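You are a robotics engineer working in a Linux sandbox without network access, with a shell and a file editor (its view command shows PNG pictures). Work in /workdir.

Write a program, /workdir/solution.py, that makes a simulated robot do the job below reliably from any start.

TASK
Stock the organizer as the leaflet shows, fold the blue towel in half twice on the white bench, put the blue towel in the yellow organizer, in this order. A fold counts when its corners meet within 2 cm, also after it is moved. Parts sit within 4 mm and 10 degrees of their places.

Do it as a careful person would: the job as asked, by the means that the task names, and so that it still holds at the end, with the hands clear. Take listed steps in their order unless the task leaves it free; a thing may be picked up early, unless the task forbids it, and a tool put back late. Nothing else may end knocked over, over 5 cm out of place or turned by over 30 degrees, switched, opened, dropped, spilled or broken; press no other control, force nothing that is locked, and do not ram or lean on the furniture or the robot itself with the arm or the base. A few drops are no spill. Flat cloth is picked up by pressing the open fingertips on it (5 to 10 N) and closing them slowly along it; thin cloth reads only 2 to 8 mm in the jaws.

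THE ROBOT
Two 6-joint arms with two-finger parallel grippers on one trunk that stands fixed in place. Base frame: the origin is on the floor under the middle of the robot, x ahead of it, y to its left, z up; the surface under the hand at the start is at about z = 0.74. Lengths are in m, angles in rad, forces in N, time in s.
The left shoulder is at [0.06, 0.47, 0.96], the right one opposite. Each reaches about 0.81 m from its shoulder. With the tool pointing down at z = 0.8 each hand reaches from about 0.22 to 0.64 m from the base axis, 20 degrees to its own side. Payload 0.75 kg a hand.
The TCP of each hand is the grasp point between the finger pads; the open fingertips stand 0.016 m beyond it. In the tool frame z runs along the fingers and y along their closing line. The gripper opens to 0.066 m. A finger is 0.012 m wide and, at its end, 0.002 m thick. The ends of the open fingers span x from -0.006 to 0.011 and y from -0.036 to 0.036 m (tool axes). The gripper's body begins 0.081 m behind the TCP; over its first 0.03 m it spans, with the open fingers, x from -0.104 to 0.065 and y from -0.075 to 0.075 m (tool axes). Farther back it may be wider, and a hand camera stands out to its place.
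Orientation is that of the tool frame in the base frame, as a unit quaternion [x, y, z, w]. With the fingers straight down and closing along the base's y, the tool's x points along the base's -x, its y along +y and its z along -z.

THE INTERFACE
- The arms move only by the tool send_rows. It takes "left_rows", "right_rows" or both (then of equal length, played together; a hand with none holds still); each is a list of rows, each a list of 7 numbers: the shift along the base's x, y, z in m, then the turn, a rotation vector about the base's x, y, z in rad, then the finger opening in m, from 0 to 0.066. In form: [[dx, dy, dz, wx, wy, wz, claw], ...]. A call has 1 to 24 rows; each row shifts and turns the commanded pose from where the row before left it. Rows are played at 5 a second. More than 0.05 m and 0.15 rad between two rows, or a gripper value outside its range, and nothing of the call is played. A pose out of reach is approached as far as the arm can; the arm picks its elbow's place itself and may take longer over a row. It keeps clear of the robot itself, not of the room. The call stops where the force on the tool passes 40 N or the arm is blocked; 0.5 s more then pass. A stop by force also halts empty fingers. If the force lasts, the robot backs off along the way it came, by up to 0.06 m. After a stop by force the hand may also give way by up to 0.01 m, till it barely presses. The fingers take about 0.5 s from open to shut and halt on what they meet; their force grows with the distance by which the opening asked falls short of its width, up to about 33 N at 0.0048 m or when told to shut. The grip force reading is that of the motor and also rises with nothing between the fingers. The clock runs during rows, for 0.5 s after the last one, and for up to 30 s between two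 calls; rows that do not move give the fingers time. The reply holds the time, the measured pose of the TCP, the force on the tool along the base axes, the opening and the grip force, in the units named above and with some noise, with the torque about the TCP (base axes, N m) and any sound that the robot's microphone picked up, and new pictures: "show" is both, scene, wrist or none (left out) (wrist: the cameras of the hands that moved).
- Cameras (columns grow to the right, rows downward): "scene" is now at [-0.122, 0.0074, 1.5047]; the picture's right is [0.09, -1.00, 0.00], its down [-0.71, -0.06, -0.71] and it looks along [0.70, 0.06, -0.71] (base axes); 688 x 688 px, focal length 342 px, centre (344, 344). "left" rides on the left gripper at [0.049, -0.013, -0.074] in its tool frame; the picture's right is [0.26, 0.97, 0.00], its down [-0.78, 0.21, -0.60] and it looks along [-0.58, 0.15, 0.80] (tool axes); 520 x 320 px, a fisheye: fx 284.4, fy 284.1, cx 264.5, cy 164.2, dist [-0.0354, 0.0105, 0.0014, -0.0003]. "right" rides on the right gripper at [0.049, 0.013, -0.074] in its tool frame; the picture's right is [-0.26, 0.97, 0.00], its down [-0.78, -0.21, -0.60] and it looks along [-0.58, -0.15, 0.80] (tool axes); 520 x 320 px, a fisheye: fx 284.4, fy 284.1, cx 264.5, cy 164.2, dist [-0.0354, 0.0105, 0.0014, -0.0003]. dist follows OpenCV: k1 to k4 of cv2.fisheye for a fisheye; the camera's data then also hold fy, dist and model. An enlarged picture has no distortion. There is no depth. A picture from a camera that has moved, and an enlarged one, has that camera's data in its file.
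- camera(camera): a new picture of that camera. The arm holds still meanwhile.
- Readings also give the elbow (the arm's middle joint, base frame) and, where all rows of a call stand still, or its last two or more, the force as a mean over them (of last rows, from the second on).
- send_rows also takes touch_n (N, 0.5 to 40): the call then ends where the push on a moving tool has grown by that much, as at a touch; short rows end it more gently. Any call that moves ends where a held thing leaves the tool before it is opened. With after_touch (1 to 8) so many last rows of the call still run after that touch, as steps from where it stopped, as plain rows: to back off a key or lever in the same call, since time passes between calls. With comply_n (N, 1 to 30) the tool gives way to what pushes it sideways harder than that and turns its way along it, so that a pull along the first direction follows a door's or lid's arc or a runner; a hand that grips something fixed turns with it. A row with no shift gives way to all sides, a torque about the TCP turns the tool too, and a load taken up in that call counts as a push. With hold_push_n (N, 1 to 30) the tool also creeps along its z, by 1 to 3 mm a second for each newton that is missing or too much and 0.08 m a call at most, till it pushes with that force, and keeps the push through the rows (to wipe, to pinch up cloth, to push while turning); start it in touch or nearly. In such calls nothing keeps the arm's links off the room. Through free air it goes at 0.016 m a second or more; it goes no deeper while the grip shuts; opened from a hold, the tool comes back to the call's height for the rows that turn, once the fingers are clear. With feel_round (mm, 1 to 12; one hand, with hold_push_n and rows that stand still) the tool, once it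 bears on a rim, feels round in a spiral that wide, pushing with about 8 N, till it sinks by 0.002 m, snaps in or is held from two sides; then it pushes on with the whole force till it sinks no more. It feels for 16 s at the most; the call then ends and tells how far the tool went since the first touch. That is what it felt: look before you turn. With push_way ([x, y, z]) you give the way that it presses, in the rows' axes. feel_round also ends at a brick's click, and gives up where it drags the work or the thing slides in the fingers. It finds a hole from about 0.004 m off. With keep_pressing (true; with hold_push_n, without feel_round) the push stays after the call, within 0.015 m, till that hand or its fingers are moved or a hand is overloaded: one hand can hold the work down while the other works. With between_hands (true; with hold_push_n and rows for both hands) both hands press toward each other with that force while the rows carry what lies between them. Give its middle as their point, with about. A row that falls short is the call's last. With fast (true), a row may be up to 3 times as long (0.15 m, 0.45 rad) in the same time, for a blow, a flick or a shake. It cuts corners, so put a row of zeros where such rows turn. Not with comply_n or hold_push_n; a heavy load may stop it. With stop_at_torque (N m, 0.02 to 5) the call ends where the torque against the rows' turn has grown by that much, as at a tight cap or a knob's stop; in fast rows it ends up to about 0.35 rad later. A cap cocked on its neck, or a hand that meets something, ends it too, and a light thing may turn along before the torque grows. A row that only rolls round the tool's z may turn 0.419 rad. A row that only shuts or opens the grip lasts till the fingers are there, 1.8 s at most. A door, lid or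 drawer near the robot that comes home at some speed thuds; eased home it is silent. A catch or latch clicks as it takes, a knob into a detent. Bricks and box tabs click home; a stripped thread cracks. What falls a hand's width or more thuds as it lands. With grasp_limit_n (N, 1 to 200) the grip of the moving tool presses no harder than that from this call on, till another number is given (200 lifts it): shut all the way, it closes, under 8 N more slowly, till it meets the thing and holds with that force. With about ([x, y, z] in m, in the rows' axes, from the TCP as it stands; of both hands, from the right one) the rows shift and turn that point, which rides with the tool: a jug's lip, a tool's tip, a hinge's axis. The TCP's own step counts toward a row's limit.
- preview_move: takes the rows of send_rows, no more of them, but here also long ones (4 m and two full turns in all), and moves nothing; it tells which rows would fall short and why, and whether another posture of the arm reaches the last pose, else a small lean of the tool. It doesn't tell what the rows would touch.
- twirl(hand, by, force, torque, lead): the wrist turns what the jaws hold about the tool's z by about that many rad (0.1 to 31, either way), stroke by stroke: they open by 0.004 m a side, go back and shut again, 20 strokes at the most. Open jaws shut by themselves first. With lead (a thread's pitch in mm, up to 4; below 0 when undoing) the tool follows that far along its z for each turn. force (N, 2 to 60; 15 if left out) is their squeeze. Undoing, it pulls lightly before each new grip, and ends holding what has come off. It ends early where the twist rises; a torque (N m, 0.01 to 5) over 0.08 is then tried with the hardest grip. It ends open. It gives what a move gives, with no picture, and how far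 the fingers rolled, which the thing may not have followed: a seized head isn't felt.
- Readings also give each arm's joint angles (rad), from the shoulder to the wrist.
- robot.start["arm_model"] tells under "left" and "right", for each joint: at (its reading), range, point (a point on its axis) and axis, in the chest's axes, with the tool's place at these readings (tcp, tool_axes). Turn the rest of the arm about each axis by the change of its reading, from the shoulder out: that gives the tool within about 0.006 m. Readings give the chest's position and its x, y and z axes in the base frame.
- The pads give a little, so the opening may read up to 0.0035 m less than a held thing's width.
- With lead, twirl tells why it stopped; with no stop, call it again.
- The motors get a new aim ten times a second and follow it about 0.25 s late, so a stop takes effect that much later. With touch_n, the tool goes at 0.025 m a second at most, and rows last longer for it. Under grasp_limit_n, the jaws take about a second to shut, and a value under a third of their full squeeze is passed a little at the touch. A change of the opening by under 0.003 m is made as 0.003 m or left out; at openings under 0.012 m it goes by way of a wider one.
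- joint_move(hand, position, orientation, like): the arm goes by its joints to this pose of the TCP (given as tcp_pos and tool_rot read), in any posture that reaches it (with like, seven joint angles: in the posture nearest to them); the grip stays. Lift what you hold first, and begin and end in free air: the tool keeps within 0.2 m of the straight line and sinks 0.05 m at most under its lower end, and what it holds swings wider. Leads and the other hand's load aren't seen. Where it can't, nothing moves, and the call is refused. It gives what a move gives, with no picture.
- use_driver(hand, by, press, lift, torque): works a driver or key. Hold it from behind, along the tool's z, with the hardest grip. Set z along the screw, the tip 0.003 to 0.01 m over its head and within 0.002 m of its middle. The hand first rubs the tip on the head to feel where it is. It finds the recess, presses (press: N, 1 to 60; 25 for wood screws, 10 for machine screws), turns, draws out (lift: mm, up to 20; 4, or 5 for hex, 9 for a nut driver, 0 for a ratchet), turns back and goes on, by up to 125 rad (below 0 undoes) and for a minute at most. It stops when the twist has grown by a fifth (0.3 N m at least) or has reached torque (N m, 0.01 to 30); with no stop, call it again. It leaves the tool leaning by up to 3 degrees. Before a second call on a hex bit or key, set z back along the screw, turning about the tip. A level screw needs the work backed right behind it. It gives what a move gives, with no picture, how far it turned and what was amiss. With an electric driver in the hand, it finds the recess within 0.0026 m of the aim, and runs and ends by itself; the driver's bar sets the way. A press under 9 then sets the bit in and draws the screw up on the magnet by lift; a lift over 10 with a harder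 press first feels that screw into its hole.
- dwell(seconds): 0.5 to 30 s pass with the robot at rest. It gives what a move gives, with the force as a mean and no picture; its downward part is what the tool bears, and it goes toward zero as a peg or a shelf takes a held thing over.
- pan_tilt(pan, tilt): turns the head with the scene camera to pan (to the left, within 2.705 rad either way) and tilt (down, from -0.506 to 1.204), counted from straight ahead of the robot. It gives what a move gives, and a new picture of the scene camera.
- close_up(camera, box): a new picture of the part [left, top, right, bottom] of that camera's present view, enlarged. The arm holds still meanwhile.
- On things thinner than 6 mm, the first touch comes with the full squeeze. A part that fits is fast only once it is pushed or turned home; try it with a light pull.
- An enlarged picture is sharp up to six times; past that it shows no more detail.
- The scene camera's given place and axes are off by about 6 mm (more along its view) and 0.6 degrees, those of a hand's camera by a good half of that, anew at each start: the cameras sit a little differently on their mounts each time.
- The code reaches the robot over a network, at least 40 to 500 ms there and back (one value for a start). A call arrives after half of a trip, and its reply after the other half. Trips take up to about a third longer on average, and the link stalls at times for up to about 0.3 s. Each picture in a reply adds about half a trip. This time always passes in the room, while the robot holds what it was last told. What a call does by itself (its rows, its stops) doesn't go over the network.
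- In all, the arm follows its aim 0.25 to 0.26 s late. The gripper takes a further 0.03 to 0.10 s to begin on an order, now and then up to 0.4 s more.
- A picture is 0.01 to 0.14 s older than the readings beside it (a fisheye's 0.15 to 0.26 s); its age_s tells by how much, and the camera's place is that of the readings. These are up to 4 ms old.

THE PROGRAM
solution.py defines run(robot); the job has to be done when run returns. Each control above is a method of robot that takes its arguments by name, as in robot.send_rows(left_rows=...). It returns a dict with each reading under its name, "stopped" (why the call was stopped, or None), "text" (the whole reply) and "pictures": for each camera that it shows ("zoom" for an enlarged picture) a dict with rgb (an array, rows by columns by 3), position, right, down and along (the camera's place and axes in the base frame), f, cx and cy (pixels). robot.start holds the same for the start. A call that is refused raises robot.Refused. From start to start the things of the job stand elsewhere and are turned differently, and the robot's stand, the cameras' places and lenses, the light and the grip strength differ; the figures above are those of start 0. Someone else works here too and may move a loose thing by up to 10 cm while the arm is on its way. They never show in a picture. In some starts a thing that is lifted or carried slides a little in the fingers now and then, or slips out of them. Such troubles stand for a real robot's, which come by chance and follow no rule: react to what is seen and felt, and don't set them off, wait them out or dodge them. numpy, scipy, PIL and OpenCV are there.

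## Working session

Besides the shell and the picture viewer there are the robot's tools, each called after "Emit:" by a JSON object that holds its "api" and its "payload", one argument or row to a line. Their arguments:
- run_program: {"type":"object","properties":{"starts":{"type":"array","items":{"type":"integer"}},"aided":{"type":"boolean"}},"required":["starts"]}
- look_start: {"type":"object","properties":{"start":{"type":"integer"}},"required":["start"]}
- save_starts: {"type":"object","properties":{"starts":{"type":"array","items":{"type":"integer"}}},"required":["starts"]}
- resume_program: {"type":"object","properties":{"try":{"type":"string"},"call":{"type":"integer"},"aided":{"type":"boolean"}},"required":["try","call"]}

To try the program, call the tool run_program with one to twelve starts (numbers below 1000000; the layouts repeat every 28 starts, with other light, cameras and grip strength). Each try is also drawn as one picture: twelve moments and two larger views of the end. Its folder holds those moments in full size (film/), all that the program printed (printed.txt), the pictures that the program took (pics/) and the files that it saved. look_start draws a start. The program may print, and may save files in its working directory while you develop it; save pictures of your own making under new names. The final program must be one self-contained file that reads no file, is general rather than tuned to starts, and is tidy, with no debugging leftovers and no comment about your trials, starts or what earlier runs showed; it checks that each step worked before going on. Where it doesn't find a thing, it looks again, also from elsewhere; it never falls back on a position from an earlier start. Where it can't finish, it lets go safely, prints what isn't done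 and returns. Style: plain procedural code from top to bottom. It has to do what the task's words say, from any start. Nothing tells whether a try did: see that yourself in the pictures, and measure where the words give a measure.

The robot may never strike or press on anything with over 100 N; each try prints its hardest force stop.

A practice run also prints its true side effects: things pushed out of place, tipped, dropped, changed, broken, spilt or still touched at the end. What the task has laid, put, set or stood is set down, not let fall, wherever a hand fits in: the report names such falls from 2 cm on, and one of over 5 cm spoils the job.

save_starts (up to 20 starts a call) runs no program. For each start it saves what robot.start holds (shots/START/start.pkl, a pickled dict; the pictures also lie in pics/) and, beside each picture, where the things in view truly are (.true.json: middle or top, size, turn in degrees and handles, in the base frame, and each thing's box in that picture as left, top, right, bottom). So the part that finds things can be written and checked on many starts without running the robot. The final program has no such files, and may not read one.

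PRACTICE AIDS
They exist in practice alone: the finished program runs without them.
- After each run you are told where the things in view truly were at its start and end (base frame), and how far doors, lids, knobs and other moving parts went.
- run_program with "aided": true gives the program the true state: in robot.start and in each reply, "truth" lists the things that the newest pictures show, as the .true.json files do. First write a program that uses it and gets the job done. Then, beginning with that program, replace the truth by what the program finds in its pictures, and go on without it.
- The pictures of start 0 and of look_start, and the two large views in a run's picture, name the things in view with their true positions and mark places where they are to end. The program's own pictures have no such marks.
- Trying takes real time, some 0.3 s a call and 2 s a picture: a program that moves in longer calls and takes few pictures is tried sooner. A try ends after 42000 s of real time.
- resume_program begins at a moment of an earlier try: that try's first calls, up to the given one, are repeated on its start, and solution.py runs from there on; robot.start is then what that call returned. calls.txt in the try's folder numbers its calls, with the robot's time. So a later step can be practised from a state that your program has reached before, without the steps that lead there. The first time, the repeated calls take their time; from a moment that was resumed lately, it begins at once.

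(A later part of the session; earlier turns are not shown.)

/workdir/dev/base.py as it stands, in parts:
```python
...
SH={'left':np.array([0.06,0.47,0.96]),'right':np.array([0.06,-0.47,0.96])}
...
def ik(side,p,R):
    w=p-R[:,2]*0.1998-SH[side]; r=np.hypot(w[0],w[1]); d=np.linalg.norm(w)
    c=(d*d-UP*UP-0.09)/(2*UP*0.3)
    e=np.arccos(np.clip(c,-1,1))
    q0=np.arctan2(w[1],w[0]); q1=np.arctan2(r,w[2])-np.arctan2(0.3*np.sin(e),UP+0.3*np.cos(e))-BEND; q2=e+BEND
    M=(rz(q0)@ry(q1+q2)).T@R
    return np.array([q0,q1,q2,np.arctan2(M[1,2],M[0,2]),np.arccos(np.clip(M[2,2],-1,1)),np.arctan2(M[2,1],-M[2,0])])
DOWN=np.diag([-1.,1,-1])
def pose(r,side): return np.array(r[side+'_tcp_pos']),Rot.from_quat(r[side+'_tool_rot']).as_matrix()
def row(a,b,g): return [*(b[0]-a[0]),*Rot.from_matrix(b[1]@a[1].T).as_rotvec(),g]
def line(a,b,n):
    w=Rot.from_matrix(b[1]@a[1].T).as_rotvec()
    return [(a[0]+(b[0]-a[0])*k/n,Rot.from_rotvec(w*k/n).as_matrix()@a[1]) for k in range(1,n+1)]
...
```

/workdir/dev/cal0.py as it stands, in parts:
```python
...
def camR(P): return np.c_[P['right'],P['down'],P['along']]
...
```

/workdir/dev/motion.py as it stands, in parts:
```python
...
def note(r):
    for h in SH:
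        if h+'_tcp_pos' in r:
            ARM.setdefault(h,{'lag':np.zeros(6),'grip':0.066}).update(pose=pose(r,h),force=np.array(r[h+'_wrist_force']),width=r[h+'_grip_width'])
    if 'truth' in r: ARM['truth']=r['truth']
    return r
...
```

View /workdir/view/a.png

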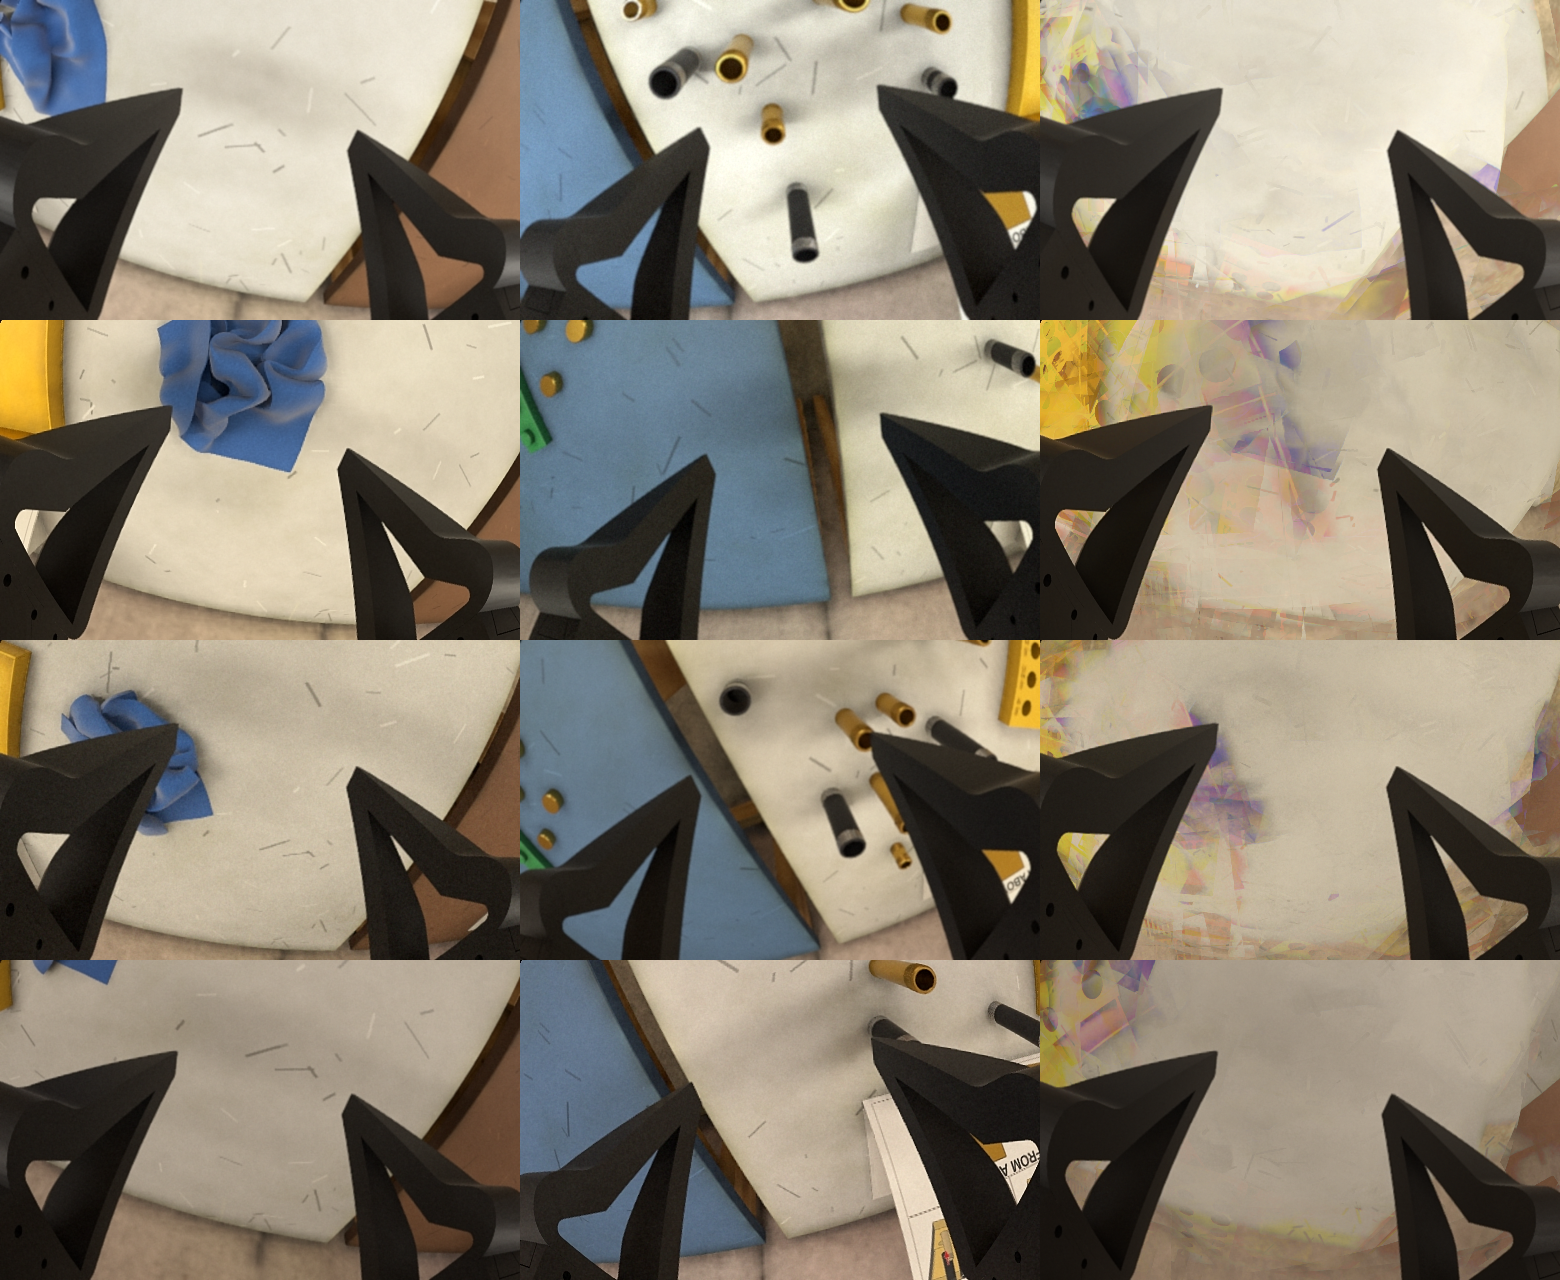

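```bash
cd /workdir; cat > dev/an5.py <<'E'
exec(open('/workdir/dev/cal0.py').read().split("if __name__")[0])
rowsd=[]
for s in (2,5,9,24):
    L=pickle.load(open(f'runs/008_start{s}/log.pkl','rb'))
    for h in SH:
        prev=None; D=[]
        for t,c,r in L:
            if t not in('mv','park','cal') or h+'_tcp_pos' not in r: continue
            qc=ik(h,*c[h]); qm=ik(h,*pose(r,h))
            if t=='cal' and prev is not None:
                # direction at the end of the straight line
                b=ik(h,*line(prev,c[h],10)[7]); D.append((qm,qc-qm,qc-b))
            if t=='cal': prev=c[h]
        q,lag,d=map(np.array,zip(*D))
        a,b,c=np.sin(q[:,1]+BEND),np.sin(q[:,1]+q[:,2]),np.sin(q[:,1]+q[:,2]+q[:,4])
        reach=0.306*a+0.3*b+0.2*c
        out=[]
        for j in range(6):
            ok=np.abs(d[:,j])>0.004
            up=ok&(d[:,j]>0); dn=ok&(d[:,j]<0)
            out.append((np.round(np.median(lag[up,j])*1e3) if up.any() else None,np.round(np.median(lag[dn,j])*1e3) if dn.any() else None))
        print(s,h,[tuple(None if x is None else int(x) for x in o) for o in out])
        for k in range(len(q)): rowsd.append((reach[k],lag[k,1],d[k,1],lag[k,2],d[k,2],lag[k,4],d[k,4],c[k]))
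R=np.array(rowsd)
for nm,i in (('sh',1),('el',3),('wp',5)):
  for sg in (1,-1):
    m=R[:,i+1]*sg>0.01; x=R[m,0] if nm!='wp' else R[m,7]
    o=np.argsort(x); print(nm,sg,[(round(float(np.mean(x[g])),2),int(np.mean(R[m,i][g])*1e3),int(np.std(R[m,i][g])*1e3)) for g in np.array_split(o,4)])
E
python3 dev/an5.py
python3 - <<'E'
exec(open('/workdir/dev/cal0.py').read().split("if __name__")[0])
np.set_printoptions(precision=4)
for s in range(0,28,7):
    S=pickle.load(open(f'shots/{s}/start.pkl','rb'))
    for h in SH:
        P=S['pictures'][h]; p,R=pose(S,h)
        print(s,h,(P['position']-p)@R,(R.T@camR(P))[:,2],P['f'],P['cx'],P['cy'])
E
```

```text
2 left [(-4, -8), (6, -22), (15, -1), (20, 23), (-12, -21), (-15, 1)]
2 right [(3, -4), (8, -27), (14, -1), (-4, -5), (-4, -14), (-3, -1)]
5 left [(-2, -8), (7, -27), (9, -11), (11, 11), (0, -10), (-11, -2)]
5 right [(12, 5), (5, -20), (17, 3), (-24, -20), (-17, -23), (1, 19)]
9 left [(-1, -10), (5, -23), (8, -1), (14, 19), (-9, -19), (-14, -4)]
9 right [(7, 1), (3, -22), (7, -6), (-19, -16), (-7, -15), (-4, 8)]
24 left [(-4, -8), (4, -21), (4, 1), (19, 23), (-10, -15), (-11, 4)]
24 right [(10, 5), (7, -25), (10, -12), (-17, -15), (-3, -14), (1, 15)]
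sh 1 [(0.37, 19, 4), (0.45, 8, 5), (0.5, 1, 5), (0.6, 3, 3)]
sh -1 [(0.35, -19, 3), (0.43, -21, 3), (0.48, -24, 3), (0.54, -39, 5)]
el 1 [(0.35, 20, 9), (0.43, 5, 5), (0.48, 0, 10), (0.54, 19, 10)]
el -1 [(0.37, -8, 9), (0.45, -1, 7), (0.5, 4, 13), (0.6, -5, 12)]
wp 1 [(-0.26, -17, 11), (-0.0, -4, 6), (0.08, -11, 10), (0.37, -2, 8)]
wp -1 [(-0.04, -46, 7), (-0.03, -20, 5), (-0.03, -15, 7), (-0.02, -10, 4)]
0 left [ 0.0488 -0.0128 -0.074 ] [-0.5768  0.1536  0.8023] 284.4 264.5 164.2
0 right [ 0.0494  0.0137 -0.0739] [-0.5763 -0.1529  0.8029] 284.4 264.5 164.2
7 left [ 0.0483 -0.0133 -0.0743] [-0.5763  0.1539  0.8026] 284.4 264.5 164.2
7 right [ 0.048   0.0121 -0.0735] [-0.5772 -0.1535  0.802 ] 284.4 264.5 164.2
14 left [ 0.0485 -0.0134 -0.0741] [-0.5768  0.1527  0.8025] 284.4 264.5 164.2
14 right [ 0.0487  0.012  -0.0742] [-0.5764 -0.1522  0.8029] 284.4 264.5 164.2
21 left [ 0.0482 -0.0126 -0.0741] [-0.5762  0.1507  0.8033] 284.4 264.5 164.2
21 right [ 0.0479  0.0134 -0.0737] [-0.5769 -0.153   0.8023] 284.4 264.5 164.2
```

```bash
cd /workdir; cat > dev/p1_core.py <<'E'
import cv2
import numpy as np
from scipy.optimize import least_squares
from scipy.spatial import cKDTree
from scipy.spatial.transform import Rotation

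# ---------------------------------------------------------------- the robot and the bench

BENCH = 0.74
SHOULDER = {'left': np.array([0.06, 0.47, 0.96]), 'right': np.array([0.06, -0.47, 0.96])}
SIDE = {'left': 1, 'right': -1}
UPPER_ARM, BEND, FOREARM, HAND = np.hypot(0.0595, 0.3), np.arctan2(0.0595, 0.3), 0.3, 0.1998
REACH = 0.59                 # the farthest that the wrist is sent from the shoulder
TIP = 0.016                  # the fingertips beyond the TCP
OPEN = 0.066
DOWN = np.diag([-1.0, 1.0, -1.0])
UP = np.array([0.0, 0.0, 1.0])

# What is known of each arm (readings, friction state, calibration) and of the scene camera.
ARM = {hand: {'slack': np.zeros(6), 'grip': OPEN, 'error': np.zeros(14)} for hand in SHOULDER}
SCENE = {'error': np.zeros(6)}


class GiveUp(Exception):
    """A step can't be finished."""


# ---------------------------------------------------------------- geometry

def rot(vector):
    return Rotation.from_rotvec(vector).as_matrix()


def rot_y(angle):
    c, s = np.cos(angle), np.sin(angle)
    return np.array([[c, 0, s], [0, 1, 0], [-s, 0, c]])


def rot_z(angle):
    c, s = np.cos(angle), np.sin(angle)
    return np.array([[c, -s, 0], [s, c, 0], [0, 0, 1]])


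def norm(vectors):
    return np.linalg.norm(vectors, axis=-1)


def unit(vectors):
    return vectors / np.maximum(norm(vectors), 1e-12)[..., None]


def wrap(angle):
    return (angle + np.pi) % (2 * np.pi) - np.pi


def bearing(vector):
    return np.arctan2(vector[1], vector[0])


def heading(angle):
    return np.array([np.cos(angle), np.sin(angle)])


def at(point, z):
    return np.array([point[0], point[1], z])


def tool(yaw, tilt=0.0):
    """Fingers down, closing across the heading yaw, their tips tilted toward that heading."""
    return rot_z(yaw) @ rot_y(-tilt) @ DOWN


def turn_between(a, b):
    return Rotation.from_matrix(b @ a.T).as_rotvec()


def line(start, end, step=0.035, turn=0.12):
    """Poses along the straight way between two poses, without the first."""
    shift, spin = end[0] - start[0], turn_between(start[1], end[1])
    count = max(1, int(np.ceil(max(norm(shift) / step, norm(spin) / turn))))
    return [(start[0] + shift * k / count, rot(spin * k / count) @ start[1]) for k in range(1, count + 1)]


# ---------------------------------------------------------------- the arm's model

def forward(hand, q):
    upper = rot_z(q[0]) @ rot_y(q[1])
    fore = upper @ rot_y(q[2])
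    axes = fore @ rot_z(q[3]) @ rot_y(q[4]) @ rot_z(q[5])
    return SHOULDER[hand] + upper @ [0.0595, 0, 0.3] + FOREARM * fore[:, 2] + HAND * axes[:, 2], axes


def inverse(hand, position, axes):
    wrist = position - HAND * axes[:, 2] - SHOULDER[hand]
    fold = np.arccos(np.clip((wrist @ wrist - UPPER_ARM ** 2 - FOREARM ** 2) / (2 * UPPER_ARM * FOREARM), -1, 1))
    waist = bearing(wrist)
    lift = (np.arctan2(norm(wrist[:2]), wrist[2]) - BEND
            - np.arctan2(FOREARM * np.sin(fold), UPPER_ARM + FOREARM * np.cos(fold)))
    rest = (rot_z(waist) @ rot_y(lift + fold + BEND)).T @ axes
    return np.array([waist, lift, fold + BEND, bearing(rest[:, 2]), np.arccos(np.clip(rest[2, 2], -1, 1)),
                     np.arctan2(rest[2, 1], -rest[2, 0])])


def reaches(hand, position, axes):
    span = norm(position - HAND * axes[:, 2] - SHOULDER[hand])
    q = inverse(hand, position, axes)
    return 0.16 < span < REACH and abs(q[3]) < 1.6 and 0.25 < q[4] < 2.08 and abs(q[5]) < 2.9


def joint_error(q, error):
    """How far the joints truly are from their readings: an offset each, and a sag under the arm's weight."""
    upper, fore, hand = np.sin([q[1] + BEND, q[1] + q[2], q[1] + q[2] + q[4]])
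    sag = error[12:14] * [(upper + 0.7 * fore + 0.15 * hand) / 1.5 - 0.8, fore + 0.2 * hand - 1]
    return error[:6] + [0, sag[0], sag[1], 0, 0, 0]


def true_pose(hand, read, error):
    q = inverse(hand, *read)
    return forward(hand, q + joint_error(q, error))


def read_joints(hand, pose):
    """The joint readings at which the tool truly has this pose."""
    q, error = inverse(hand, *pose), ARM[hand]['error']
    return q - joint_error(q - joint_error(q, error), error)


def lead(q, slack):
    """How far the command has to run ahead of the joints, slack being the way (-1 to 1) they last went."""
    out = UPPER_ARM * np.sin(q[1] + BEND) + FOREARM * np.sin(q[1] + q[2]) + HAND * np.sin(q[1] + q[2] + q[4])
    band = np.array([0.002, np.interp(out, [0.3, 0.4, 0.55], [0.013, 0.016, 0.02]), 0.007, 0.002, 0.002, 0.001])
    return slack * band + [0, np.interp(out, [0.35, 0.55], [0, -0.016]), 0, 0, 0, 0]


def tcp(hand):
    return true_pose(hand, ARM[hand]['read'], ARM[hand]['error'])


# ---------------------------------------------------------------- cameras

def given_camera(picture):
    camera = dict(picture, pos=np.array(picture['position']))
    camera['axes'] = np.column_stack([picture['right'], picture['down'], picture['along']])
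    return camera


def scene_camera(picture, error):
    camera = given_camera(picture)
    camera.update(pos=camera['pos'] + error[:3], axes=rot(error[3:]) @ camera['axes'])
    return camera


def hand_camera(picture, hand, read, error):
    camera = given_camera(picture)
    position, axes = true_pose(hand, read, error)
    camera.update(pos=position + axes @ ((camera['pos'] - read[0]) @ read[1] + error[6:9]),
                  axes=axes @ rot(error[9:12]) @ read[1].T @ camera['axes'])
    return camera


def lens(camera, angle):
    return 1 + sum(k * angle ** (2 * i + 2) for i, k in enumerate(camera['dist']))


def project(camera, points):
    local = (points - camera['pos']) @ camera['axes']
    if 'dist' in camera:
        radius = np.maximum(norm(local[..., :2]), 1e-9)
        angle = np.arctan2(radius, local[..., 2])
        scale = angle * lens(camera, angle) / radius
    else:
        scale = 1 / np.maximum(local[..., 2], 1e-6)
    return local[..., :2] * scale[..., None] * [camera['f'], camera.get('fy', camera['f'])] + [camera['cx'], camera['cy']]


def rays(camera, pixels):
    flat = (np.asarray(pixels) - [camera['cx'], camera['cy']]) / [camera['f'], camera.get('fy', camera['f'])]
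    depth = np.ones(flat.shape[:-1])
    if 'dist' in camera:
        angle = bent = np.maximum(norm(flat), 1e-9)
        for _ in range(6):
            angle = bent / lens(camera, angle)
        depth = bent / np.tan(angle)
    return unit(np.concatenate([flat, depth[..., None]], -1)) @ camera['axes'].T


def on_level(origin, directions, z=BENCH):
    return origin + directions * ((z - origin[2]) / np.minimum(directions[..., 2], -0.05))[..., None]


def sample(camera, points, image=None, outside=0):
    """The picture's values where these points (a grid) appear in it."""
    pixels = project(camera, points).astype(np.float32)
    return cv2.remap(camera['rgb'] if image is None else image, pixels[..., 0], pixels[..., 1], cv2.INTER_LINEAR,
                     borderValue=outside)


def level_grid(middle, half, pitch, z=BENCH):
    steps = np.arange(-half, half, pitch)
    return np.stack(np.broadcast_arrays(middle[0] + steps[:, None], middle[1] + steps[None], z), -1)


def box_around(camera, points):
    pixels = project(camera, np.asarray(points))
    size = camera['rgb'].shape[1::-1]
    low, high = np.clip(pixels.min(0), 0, np.subtract(size, 12)), np.clip(pixels.max(0), 12, size)
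    return [int(low[0]), int(low[1]), int(max(high[0], low[0] + 12)), int(max(high[1], low[1] + 12))]


def scene_zoom(robot, middle, half):
    """An enlarged picture of the scene camera round a point."""
    camera = scene_camera(SCENE['picture'], SCENE['error'])
    corners = [middle + half * (a * camera['axes'][:, 0] + b * camera['axes'][:, 1]) for a in (-1, 1) for b in (-1, 1)]
    picture = note(robot.close_up(camera='scene', box=box_around(camera, corners)))['pictures']['zoom']
    return scene_camera(picture, SCENE['error'])


def hand_view(robot, hand):
    picture = note(robot.camera(camera=hand))['pictures'][hand]
    return hand_camera(picture, hand, ARM[hand]['read'], ARM[hand]['error'])


# ---------------------------------------------------------------- moving

def note(reply):
    for hand, arm in ARM.items():
        if hand + '_tcp_pos' in reply:
            arm['read'] = np.array(reply[hand + '_tcp_pos']), Rotation.from_quat(reply[hand + '_tool_rot']).as_matrix()
            arm['width'] = reply[hand + '_grip_width']
            arm['force'] = np.array(reply[hand + '_wrist_force'])
    return reply


def send(robot, commands, grips, **options):
    """Plays each hand's list of command poses, the first of which is where its command stands."""
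    rows = {hand: [] for hand in commands}
    for k in range(1, len(next(iter(commands.values())))):
        steps = {hand: np.r_[poses[k][0] - poses[k - 1][0], turn_between(poses[k - 1][1], poses[k][1])]
                 for hand, poses in commands.items()}
        parts = int(max(max(norm(s[:3]) / 0.049, norm(s[3:]) / 0.147) for s in steps.values())) + 1
        for hand, step in steps.items():
            rows[hand] += [[*map(float, step / parts), float(grips[hand][k - 1])]] * parts
    count = len(next(iter(rows.values())))
    for first in range(0, count, 24):
        asked = {hand + '_rows': rows[hand][first:first + 24] for hand in rows}
        asked.update({name: value for name, value in options.items() if name != 'show' or first + 24 >= count})
        reply = note(robot.send_rows(**asked))
        for hand in rows:
            ARM[hand]['grip'] = asked[hand + '_rows'][-1][6]
        if reply['stopped']:
            break
    return reply


def follow(robot, paths, grip=None, **options):
    """Moves each hand through its true poses, with the command leading the joints by their friction."""
    count = max(map(len, paths.values()))
    commands, grips = {}, {}
    for hand, path in paths.items():
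        arm = ARM[hand]
        q = inverse(hand, *arm['read'])
        commands[hand] = [forward(hand, q + lead(q, arm['slack']))]
        for pose in path + path[-1:] * (count - len(path)):
            before, q = q, read_joints(hand, pose)
            arm['slack'] = np.clip(arm['slack'] + (q - before) / 0.0015, -1, 1)
            commands[hand].append(forward(hand, q + lead(q, arm['slack'])))
        grips[hand] = np.broadcast_to(arm['grip'] if grip is None else grip, count)
    return send(robot, commands, grips, **options)


def move(robot, hand, position, axes, step=0.035, **options):
    return follow(robot, {hand: line(tcp(hand), (np.array(position, float), axes), step)}, **options)


def settle(robot, hand, position, axes, within=0.0015, tries=3):
    """Corrects what is left of a move."""
    for _ in range(tries):
        if norm(tcp(hand)[0] - position) < within:
            break
        move(robot, hand, position, axes)


def hold_still(robot, hand, grips, **options):
    """Rows that move only the fingers."""
    still = [ARM[hand]['read']] * (len(grips) + 1)
    return send(robot, {hand: still}, {hand: grips}, **options)


def parked(hand):
    """A pose in which the arm hides nothing of the bench from the scene camera."""
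    return np.array([0.22, 0.72 * SIDE[hand], 1.02]), tool(0.7 * SIDE[hand])


# ---------------------------------------------------------------- calibration on the bench's scratches

def scratches(camera, middle, half):
    """The scratches near a point: for each its ray in the camera's axes, then numbers for its shade and direction."""
    grid = level_grid(middle, half, 0.001)
    colour = cv2.GaussianBlur(sample(camera, grid).astype(np.float32), (0, 0), 0.8) + 1
    grey = colour.mean(2)
    bare = (np.ptp(colour, axis=2) < 0.33 * colour.max(2)) & (colour[..., 2] < 1.12 * colour[..., 0]) & (grey > 20)
    if bare.sum() < 1000:
        return np.zeros((0, 6))
    bare &= grey > 0.42 * np.percentile(grey[bare], 85)
    bare &= camera['pos'][2] - BENCH > 0.5 * norm(grid - camera['pos'])
    bare = cv2.erode(bare.astype(np.uint8), np.ones((7, 7)))
    contrast = np.log((grey + 0.5) / (cv2.medianBlur(np.clip(grey, 0, 255).astype(np.uint8), 17) + 1.0))
    found = []
    for shade, least in ((-1, 0.055), (1, 0.045)):
        count, labels, stats, _ = cv2.connectedComponentsWithStats((shade * contrast > least).astype(np.uint8))
        for label in np.flatnonzero((stats[:, 4] >= 10) & (stats[:, 4] < 250)):
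            left, top, width, height = stats[label, :4]
            cells = tuple(np.add(np.nonzero(labels[top:top + height, left:left + width] == label), [[top], [left]]))
            weights = shade * contrast[cells]
            if not bare[cells].all() or weights.max() < 1.5 * least:
                continue
            spread, ways = np.linalg.eigh(np.cov(grid[cells][:, :2].T, aweights=weights))
            if spread[0] < 0.0016 ** 2:
                ray = unit((weights @ grid[cells] / weights.sum() - camera['pos']) @ camera['axes'])
                length = min(np.sqrt(12 * spread[1]), 0.015)
                found.append([*ray, 0.05 * shade, *(0.8 * length * heading(2 * bearing(ways[:, 1])))])
    return np.array(found).reshape(-1, 6)


def laid_out(camera, marks):
    """The scratches' places on the bench, followed by their shades and directions."""
    return np.column_stack([on_level(camera['pos'], marks[:, :3] @ camera['axes'].T)[:, :2], marks[:, 3:]])


def finger_mask(pictures):
    """What stays dark in all of a hand's pictures."""
    grey = np.percentile([picture['rgb'].max(2) for picture in pictures], 70, axis=0).astype(np.float32)
    dark, light = np.percentile(grey, [12, 70])
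    return cv2.GaussianBlur(grey, (0, 0), 0.6) < (dark + light) / 2


FINGER_CORNERS = np.array([[-0.0035, -0.0345, TIP], [-0.0035, 0.0345, TIP]])


def fingertip_pixels(camera, read, mask):
    """Where the outermost corners of the open fingers are in a hand's picture."""
    rows, columns = np.nonzero(mask)
    pixels, tips = np.column_stack([columns, rows]), []
    for corner in FINGER_CORNERS:
        tip, back = project(camera, read[0] + np.array([corner, corner - [-0.003, 0, 0.02]]) @ read[1].T)
        near = pixels[norm(pixels - tip) < 28]
        if len(near) < 20:
            return None
        height = near @ unit(tip - back)
        tips.append(near[height > height.max() - 0.7].mean(0))
    return np.array(tips)


def rough_error(hand, views, tree):
    """The joint offsets for the turn of the hand that lays most of its scratches on the scene camera's."""
    steps = np.radians(np.arange(-7.5, 7.6, 1.5))
    turns = Rotation.from_rotvec(np.stack(np.meshgrid(steps, steps, steps), -1).reshape(-1, 3)).as_matrix()
    score = np.zeros(len(turns))
    for picture, read, marks in views:
        camera, waist = given_camera(picture), rot_z(inverse(hand, *read)[0])
        turned = waist @ turns @ waist.T
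        origins = (read[0] + turned @ (camera['pos'] - read[0]))[:, None]
        ways = np.einsum('tij,nj->tni', turned @ camera['axes'], marks[:, :3])
        places = (origins + ways * (BENCH - origins[..., 2:]) / ways[..., 2:])[..., :2]
        looks = np.broadcast_to(marks[:, 3:], (len(turns), len(marks), 3))
        score += np.exp(-0.5 * (tree.query(np.concatenate([places, looks], -1))[0] / 0.008) ** 2).sum(1)
    read = views[0][1]
    waist = rot_z(inverse(hand, *read)[0])
    best = waist @ turns[np.argmax(score)] @ waist.T
    return np.r_[inverse(hand, read[0], best @ read[1]) - inverse(hand, *read), np.zeros(8)]


def fit_errors(scene_marks, views, tips):
    """Fits the errors of the scene camera and of both arms. Returns them, and each hand's count of matches."""
    def errors(x):
        return {'scene': x[:6], 'left': x[6:20], 'right': x[20:]}

    def mapped(x):
        return laid_out(scene_camera(SCENE['picture'], x[:6]), scene_marks)

    def seen(x):
        return np.vstack([laid_out(hand_camera(picture, hand, read, errors(x)[hand]), marks)
                          for hand in ARM for picture, read, marks in views[hand]])

    def misfit(x):
        parts = [((seen(x) - mapped(x)[nearest])[matched, :2] / 0.0012).ravel(), x / usual]
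        for hand in ARM:
            if tips[hand] is not None:
                picture, read, _ = views[hand][0]
                position, axes = true_pose(hand, read, errors(x)[hand])
                corners = project(hand_camera(picture, hand, read, errors(x)[hand]), position + FINGER_CORNERS @ axes.T)
                parts.append((corners - tips[hand]).ravel() / 0.8)
        return np.concatenate(parts)

    usual = np.r_[[0.006] * 3, [0.008] * 3, np.tile([0.05] * 6 + [0.003] * 3 + [0.005] * 3 + [0.02] * 2, 2)]
    tree = cKDTree(mapped(np.zeros(6)))
    x = np.concatenate([np.zeros(6)] + [rough_error(hand, views[hand], tree) for hand in ARM])
    for gate in (0.02, 0.014, 0.01, 0.007, 0.006, 0.005):
        gaps, nearest = cKDTree(mapped(x)).query(seen(x))
        matched = gaps < gate
        x = least_squares(misfit, x, loss='soft_l1', x_scale=usual, max_nfev=6).x
    close = norm((seen(x) - mapped(x)[nearest])[:, :2]) < 0.0015
    split = sum(len(marks) for _, _, marks in views['left'])
    return errors(x), {'left': close[:split].sum(), 'right': close[split:].sum()}


# For the left hand (the right one mirrors them): x, y, z, yaw, tilt.
SURVEY = [(0.36, 0.47, 0.93, 0.0, 0.0), (0.51, 0.47, 0.93, 0.0, 0.0), (0.59, 0.42, 0.92, -0.8, 0.0),
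          (0.67, 0.40, 0.94, -0.15, 0.45), (0.52, 0.38, 0.96, -0.2, -0.35), (0.52, 0.31, 0.93, 0.8, 0.0),
          (0.41, 0.44, 0.92, 1.2, 0.0), (0.43, 0.27, 0.92, -0.5, 0.0), (0.36, 0.33, 0.92, -1.5, 0.0)]


def calibrate(robot):
    """Finds how far the arms and the cameras are from where they are read."""
    follow(robot, {hand: line(tcp(hand), parked(hand), 0.045, 0.14) for hand in ARM})
    SCENE['picture'] = note(robot.pan_tilt(pan=0.08, tilt=0.85))['pictures']['scene']
    SCENE['bench'] = [scene_zoom(robot, np.array([0.55, y, BENCH]), 0.31) for y in (0.5, 0.05, -0.38)]
    scene_marks = np.vstack([scratches(camera, (0.58, y), 0.38) for camera, y in zip(SCENE['bench'], (0.5, 0.05, -0.38))])
    views = {hand: [] for hand in ARM}
    for shift in ([0, 0, 0], [-0.03, -0.06, 0.03], [0.0, 0.07, 0.0]):
        for x, y, z, yaw, tilt in SURVEY:
            goals = {hand: ((np.array([x, y, z]) + shift) * [1, SIDE[hand], 1], tool(yaw * SIDE[hand], tilt)) for hand in ARM}
            follow(robot, {hand: line(tcp(hand), goals[hand], 0.04, 0.14) for hand in ARM})
            pictures = send(robot, {hand: [ARM[hand]['read']] * 2 for hand in ARM}, {hand: [OPEN] for hand in ARM},
                            show='wrist')['pictures']
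            for hand in ARM:
                camera = given_camera(pictures[hand])
                marks = scratches(camera, camera['pos'] + 0.15 * camera['axes'][:, 2], 0.36)
                views[hand].append((pictures[hand], ARM[hand]['read'], marks))
        tips = {}
        for hand in ARM:
            ARM[hand]['fingers'] = finger_mask([view[0] for view in views[hand]])
            tips[hand] = fingertip_pixels(given_camera(views[hand][0][0]), views[hand][0][1], ARM[hand]['fingers'])
        errors, matches = fit_errors(scene_marks, views, tips)
        if min(matches.values()) >= 35:
            break
    else:
        raise GiveUp('the hands could not be located over the bench')
    SCENE['error'] = errors['scene']
    SCENE['bench'] = [scene_camera(camera, SCENE['error']) for camera in SCENE['bench']]
    for hand in ARM:
        ARM[hand]['error'] = errors[hand]
    return {hand: [hand_camera(picture, hand, read, errors[hand]) for picture, read, _ in views[hand]] for hand in ARM}
E
cat > dev/t1.py <<'E'
import pickle,time,sys
exec(open('dev/p1_core.py').read())
np.set_printoptions(precision=1,suppress=True,linewidth=200)
allp=[]
for s in (2,5,9,24):
    L=pickle.load(open(f'runs/008_start{s}/log.pkl','rb')); t0=time.time()
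    SCENE['picture']=[r for t,c,r in L if t=='scene'][0]['pictures']['scene']
    Z=[given_camera(r['pictures']['zoom']) for t,c,r in L if t=='map']
    M=np.vstack([scratches(c,(0.58,y),0.38) for c,y in zip(Z,(0.5,0.05,-0.38))])
    views={h:[] for h in ARM}
    for t,c,r in L:
        if t=='cal':
            note(r)
            for h in ARM:
                cam=given_camera(r['pictures'][h]); views[h].append((r['pictures'][h],ARM[h]['read'],scratches(cam,cam['pos']+0.15*cam['axes'][:,2],0.36)))
    tips={h:fingertip_pixels(given_camera(views[h][0][0]),views[h][0][1],finger_mask([v[0] for v in views[h]])) for h in ARM}
    E,m=fit_errors(M,views,tips if len(sys.argv)>1 else {h:None for h in ARM})
    print(s,m,len(M),E['scene']*1e3,round(time.time()-t0,1))
    for h in ARM:
        P,read,_=views[h][0]; cam=hand_camera(P,h,read,E[h]); p,R=true_pose(h,read,E[h])
        o=(cam['pos']-p)@R; d=rays(cam,tips[h])@R; X=o+d*((0.016-o[2])/d[:,2:]); allp.append(X)
        print('  ',h,E[h]*1e3,tips[h].ravel(),X[:,:2].ravel()*1e3)
print(np.mean(allp,0)*1e3,np.std(allp,0)*1e3, np.mean(allp[::2],0)*1e3,np.mean(allp[1::2],0)*1e3)
E
python3 dev/t1.py
```

```text
2 {'left': np.int64(97), 'right': np.int64(43)} 142 [-11.4  -3.8  -5.7   1.2   0.5   5.8] 9.2
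   left [ 13.6  -0.9   1.3 -44.9  30.9  11.5   0.8  -0.5  -0.9  -1.   -2.3   0.1  -3.8   6.1] [180.   89.7 356.5 131.8] [  7.6 -32.8   7.6  34.5]
   right [-19.1  -3.1   2.5  55.9  31.1 -40.3   0.4  -1.8   0.2   1.5  -7.8  -0.1   6.1   2.4] [179.5 128.  357.5  88. ] [  8.  -33.3   7.2  33. ]
5 {'left': np.int64(134), 'right': np.int64(60)} 130 [-0.9 -6.6 -1.8  1.3 10.6  1.9] 8.7
   left [  5.2   1.5  -3.1   2.5  31.2 -29.3   0.9   3.5  -1.    2.9  -4.1  -0.6  -1.1   7.6] [170.5  88.  346.5 129. ] [  7.3 -33.1   7.5  33.3]
   right [ 14.8   4.4  -5.5 -20.5  -1.3 -40.4   3.1  -3.   -1.4  -2.7  -0.4   0.   -1.8   6.4] [186.  134.3 361.   93.7] [  7.  -33.4   7.1  33.4]
9 {'left': np.int64(150), 'right': np.int64(54)} 133 [-4.2  4.6  6.  -7.  -4.4  7.4] 9.5
   left [-4.7 -5.6  9.5 21.3  0.7 21.4 -1.   0.   0.4 -5.4 -4.2  0.2  5.5 -7.6] [176.   89.7 354.5 130.5] [  6.4 -32.8   7.   33.9]
   right [-26.9 -10.3  12.7  89.2 -11.9  67.7   1.3   1.2   1.9   0.   -1.4   0.3  15.6  -9.8] [170.5 136.  351.   92.3] [  8.8 -32.3   9.2  34.5]
24 {'left': np.int64(130), 'right': np.int64(68)} 133 [  1.5  -2.5   0.   -2.2 -10.9  -1.2] 9.0
   left [ -0.1  -7.4  10.3 -22.8 -40.6 -39.7   2.    1.   -0.1   3.7   0.1  -0.5   3.8   7.1] [175.5  91.  351.  135. ] [  8.7 -33.6   7.8  33. ]
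   right [-27.5  -0.5   0.6  59.4  -1.7  34.8  -3.6  -0.2  -0.1  -0.   -3.6   0.3   1.1   0.4] [175.5 131.  354.   90.7] [  4.4 -33.9   3.7  33.3]
[[  7.3 -33.1  16. ]
 [  7.1  33.6  16. ]] [[1.3 0.5 0. ]
 [1.4 0.6 0. ]] [[  7.5 -33.1  16. ]
 [  7.5  33.7  16. ]] [[  7.1 -33.2  16. ]
 [  6.8  33.6  16. ]]
```

```bash
cd /workdir; sed -i 's/^FINGER_CORNERS = .*/FINGER_CORNERS = np.array([[0.0072, -0.0334, TIP], [0.0072, 0.0334, TIP]])/; s/corner - \[-0.003, 0, 0.02\]/corner - [0.003, 0, 0.02]/' dev/p1_core.py; python3 dev/t1.py 1 | cut -c1-200
mkdir -p cache
cat > dev/x_dev.py <<'E'

import pickle, os, time, json
LOG=[]; TRUTH={}
_note=note
def note(reply):
    if reply.get('truth'):
        for t in reply['truth']:
            if 'nipple' not in t['name']: TRUTH[t['name']]=t
        TRUTH['all']=reply['truth']
    if 'time' in reply: TRUTH['time']=reply['time']
    return _note(reply)
def log(*a):
    with open('log.txt','a') as f: print('%.0f'%TRUTH.get('time',0),*a,file=f)
np.set_printoptions(precision=4,suppress=True,linewidth=200)
def start_no(): return int(os.getcwd().split('start')[-1].split('_')[0])
def cached_calibrate(robot):
    note(robot.start); fn='/workdir/cache/cal%d.pkl'%start_no()
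    if os.path.exists(fn):
        follow(robot, {hand: line(tcp(hand), parked(hand), 0.045, 0.14) for hand in ARM})
        pic = note(robot.pan_tilt(pan=0.08, tilt=0.85))['pictures']['scene']
        A,S,V=pickle.load(open(fn,'rb')); SCENE.update(S); SCENE['picture']=pic
        for h in ARM: ARM[h]['error']=A[h]['error']; ARM[h]['fingers']=A[h]['fingers']
        return V
    t0=time.time(); V=calibrate(robot); log('cal',time.time()-t0,[len(V[h]) for h in V],SCENE['error'],[ARM[h]['error'] for h in ARM])
    pickle.dump((ARM,SCENE,V),open(fn,'wb')); pickle.dump(TRUTH,open(fn.replace('cal','truth'),'wb'))
    follow(robot, {hand: line(tcp(hand), (tcp(hand)[0]+[0,0,0.1],tool(0)), 0.045, 0.14) for hand in ARM})
    follow(robot, {hand: line(tcp(hand), parked(hand), 0.045, 0.14) for hand in ARM})
    return V
def corners(): return np.array(TRUTH['blue towel']['own_corners'])
def blue(rgb):
    f=cv2.GaussianBlur(rgb.astype(np.float32),(0,0),0.7)
    return (f[...,2]>1.25*f[...,0]+4)&(f[...,2]>1.05*f[...,1])
def tip_pose(point,yaw,least=0.0,hand='left'):
    for tilt in np.arange(least,1.0,0.03):
        R=tool(yaw,tilt); p=point-R@[0.0085 if tilt>0.1 else 0.0025,0,TIP]
        if reaches(hand,p-[0,0,0.012],R): return p,R
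    return None
E
cat > dev/e1.py <<'E'

def run(robot):
    cached_calibrate(robot); h='left'; s=start_no()
    V=[('both35',0.035,0.04,9,False),('both20',0.02,0.025,9,False),('strad',0.066,0.025,5,False),('hold35',0.035,0.04,0,True)]
    for k in range(4):
        name,op,inset,depth,hold=V[(k+s)%4]
        cam=scene_zoom(robot,at(TRUTH['blue towel']['centre'],0.75),0.2); c=corners()[3]
        g=level_grid(c,0.04,0.001,0.742); m=blue(sample(cam,g))&(norm(g-c)<0.03)
        if m.sum()<50: log('hidden'); break
        inward=unit((g[m].mean(0)-c)[:2]); P=c[:2]+inward*inset
        log(name,'corner',c,'in',inward,'area',m.sum())
        T=tip_pose(at(P,BENCH+0.002),bearing(-inward))
        if T is None: log('unreach'); break
        p,R=T
        move(robot,h,at(p,0.88),R,grip=op,step=0.045)
        move(robot,h,p+[0,0,0.02],R); log(' above',(tcp(h)[0]-p)*1e3,ARM[h]['force'],'tilt',np.degrees(np.arccos(-R[2,2])).round())
        move(robot,h,p+[0,0,0.002],R,step=0.008); log(' near',(tcp(h)[0]-p)*1e3,ARM[h]['force'])
        if hold:
            hold_still(robot,h,[op]*12,hold_push_n=7); log(' pressed',(tcp(h)[0]-p)*1e3,ARM[h]['force'])
            hold_still(robot,h,list(np.linspace(op,0,10))+[0,0],hold_push_n=7,show='wrist')
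        else:
            move(robot,h,p-[0,0,depth*1e-3],R,step=0.005); log(' pressed',(tcp(h)[0]-p)*1e3,ARM[h]['force'])
            hold_still(robot,h,list(np.linspace(op,0,10))+[0,0],show='wrist')
        log(' shut',(tcp(h)[0]-p)*1e3,ARM[h]['force'],ARM[h]['width'])
        r=move(robot,h,p+[0,0,0.04],R,step=0.012,show='wrist'); log(' LIFT',name,ARM[h]['width'],r['left_gripper_force'],corners()[3])
        move(robot,h,p+[0,0,0.004],R,step=0.012); hold_still(robot,h,[0.04]*2)
        move(robot,h,at(p,0.88),R); move(robot,h,*parked(h),step=0.045)
E
cat dev/p1_core.py dev/x_dev.py dev/e1.py > solution.py
```

```text
2 {'left': np.int64(97), 'right': np.int64(41)} 142 [-11.3  -4.1  -6.1   1.3   0.4   5.7] 7.4
   left [ 13.6  -3.3   4.7 -45.5  29.   12.9  -0.1  -1.2  -0.7  -2.4  -0.2  -1.6  -2.4  10.6] [180.   88.3 357.5 131.2] [  7.5 -33.4   7.4  34.1]
   right [-19.   -6.    7.2  55.7  28.  -40.6  -0.8  -1.7  -0.    1.4  -4.4   0.9   8.6   5.1] [179.  128.  358.   85.3] [  7.2 -33.5   7.3  33.4]
5 {'left': np.int64(134), 'right': np.int64(60)} 130 [-0.7 -6.6 -1.6  1.4 10.9  1.8] 7.3
   left [  4.8   0.3  -1.1   2.8  30.  -27.5   0.4   3.5  -1.1   3.3  -2.8  -2.7  -0.1   9. ] [169.5  85.5 347.  129. ] [  7.7 -33.6   7.2  33.6]
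   right [ 14.7   3.1  -4.2 -20.4  -1.4 -40.5   3.   -3.1  -1.   -3.   -0.2   0.   -1.4   9.1] [185.5 134.2 361.5  93.5] [  7.2 -33.4   7.2  33.5]
9 {'left': np.int64(151), 'right': np.int64(52)} 133 [-3.6  4.1  6.5 -6.6 -3.7  7.4] 7.2
   left [-5.1 -6.  11.3 21.5 -1.2 21.  -1.8 -0.2 -0.2 -5.8 -2.4  0.1  5.9 -6. ] [175.5  83.5 356.5 127.2] [  7.9 -33.6   7.7  34.2]
   right [-26.1 -13.9  19.5  88.8 -17.1  67.9  -0.5   0.2   1.2  -2.2   3.5   0.6  18.3  -7.5] [170.  136.  351.   92.3] [  7.4 -33.5   7.6  33.8]
24 {'left': np.int64(129), 'right': np.int64(67)} 133 [  2.1  -2.5   0.6  -2.1 -10.1  -1.6] 8.3
   left [ -1.   -7.6  12.  -22.3 -42.7 -38.6   1.3   1.1  -0.7   4.4   1.7  -2.2   4.4   7.7] [175.5  91.  351.5 134.5] [  7.8 -33.6   7.3  33.5]
   right [-27.   -6.3   8.7  58.3  -6.1  35.3  -5.2   0.   -0.1  -0.3   0.5   1.6   4.8   7.1] [171.  122.3 352.5  77.5] [  7.3 -33.7   7.6  33.5]
[[  7.5 -33.5  16. ]
 [  7.4  33.7  16. ]] [[0.2 0.1 0. ]
 [0.2 0.3 0. ]] [[  7.7 -33.5  16. ]
 [  7.4  33.8  16. ]] [[  7.3 -33.5  16. ]
 [  7.4  33.6  16. ]]
```

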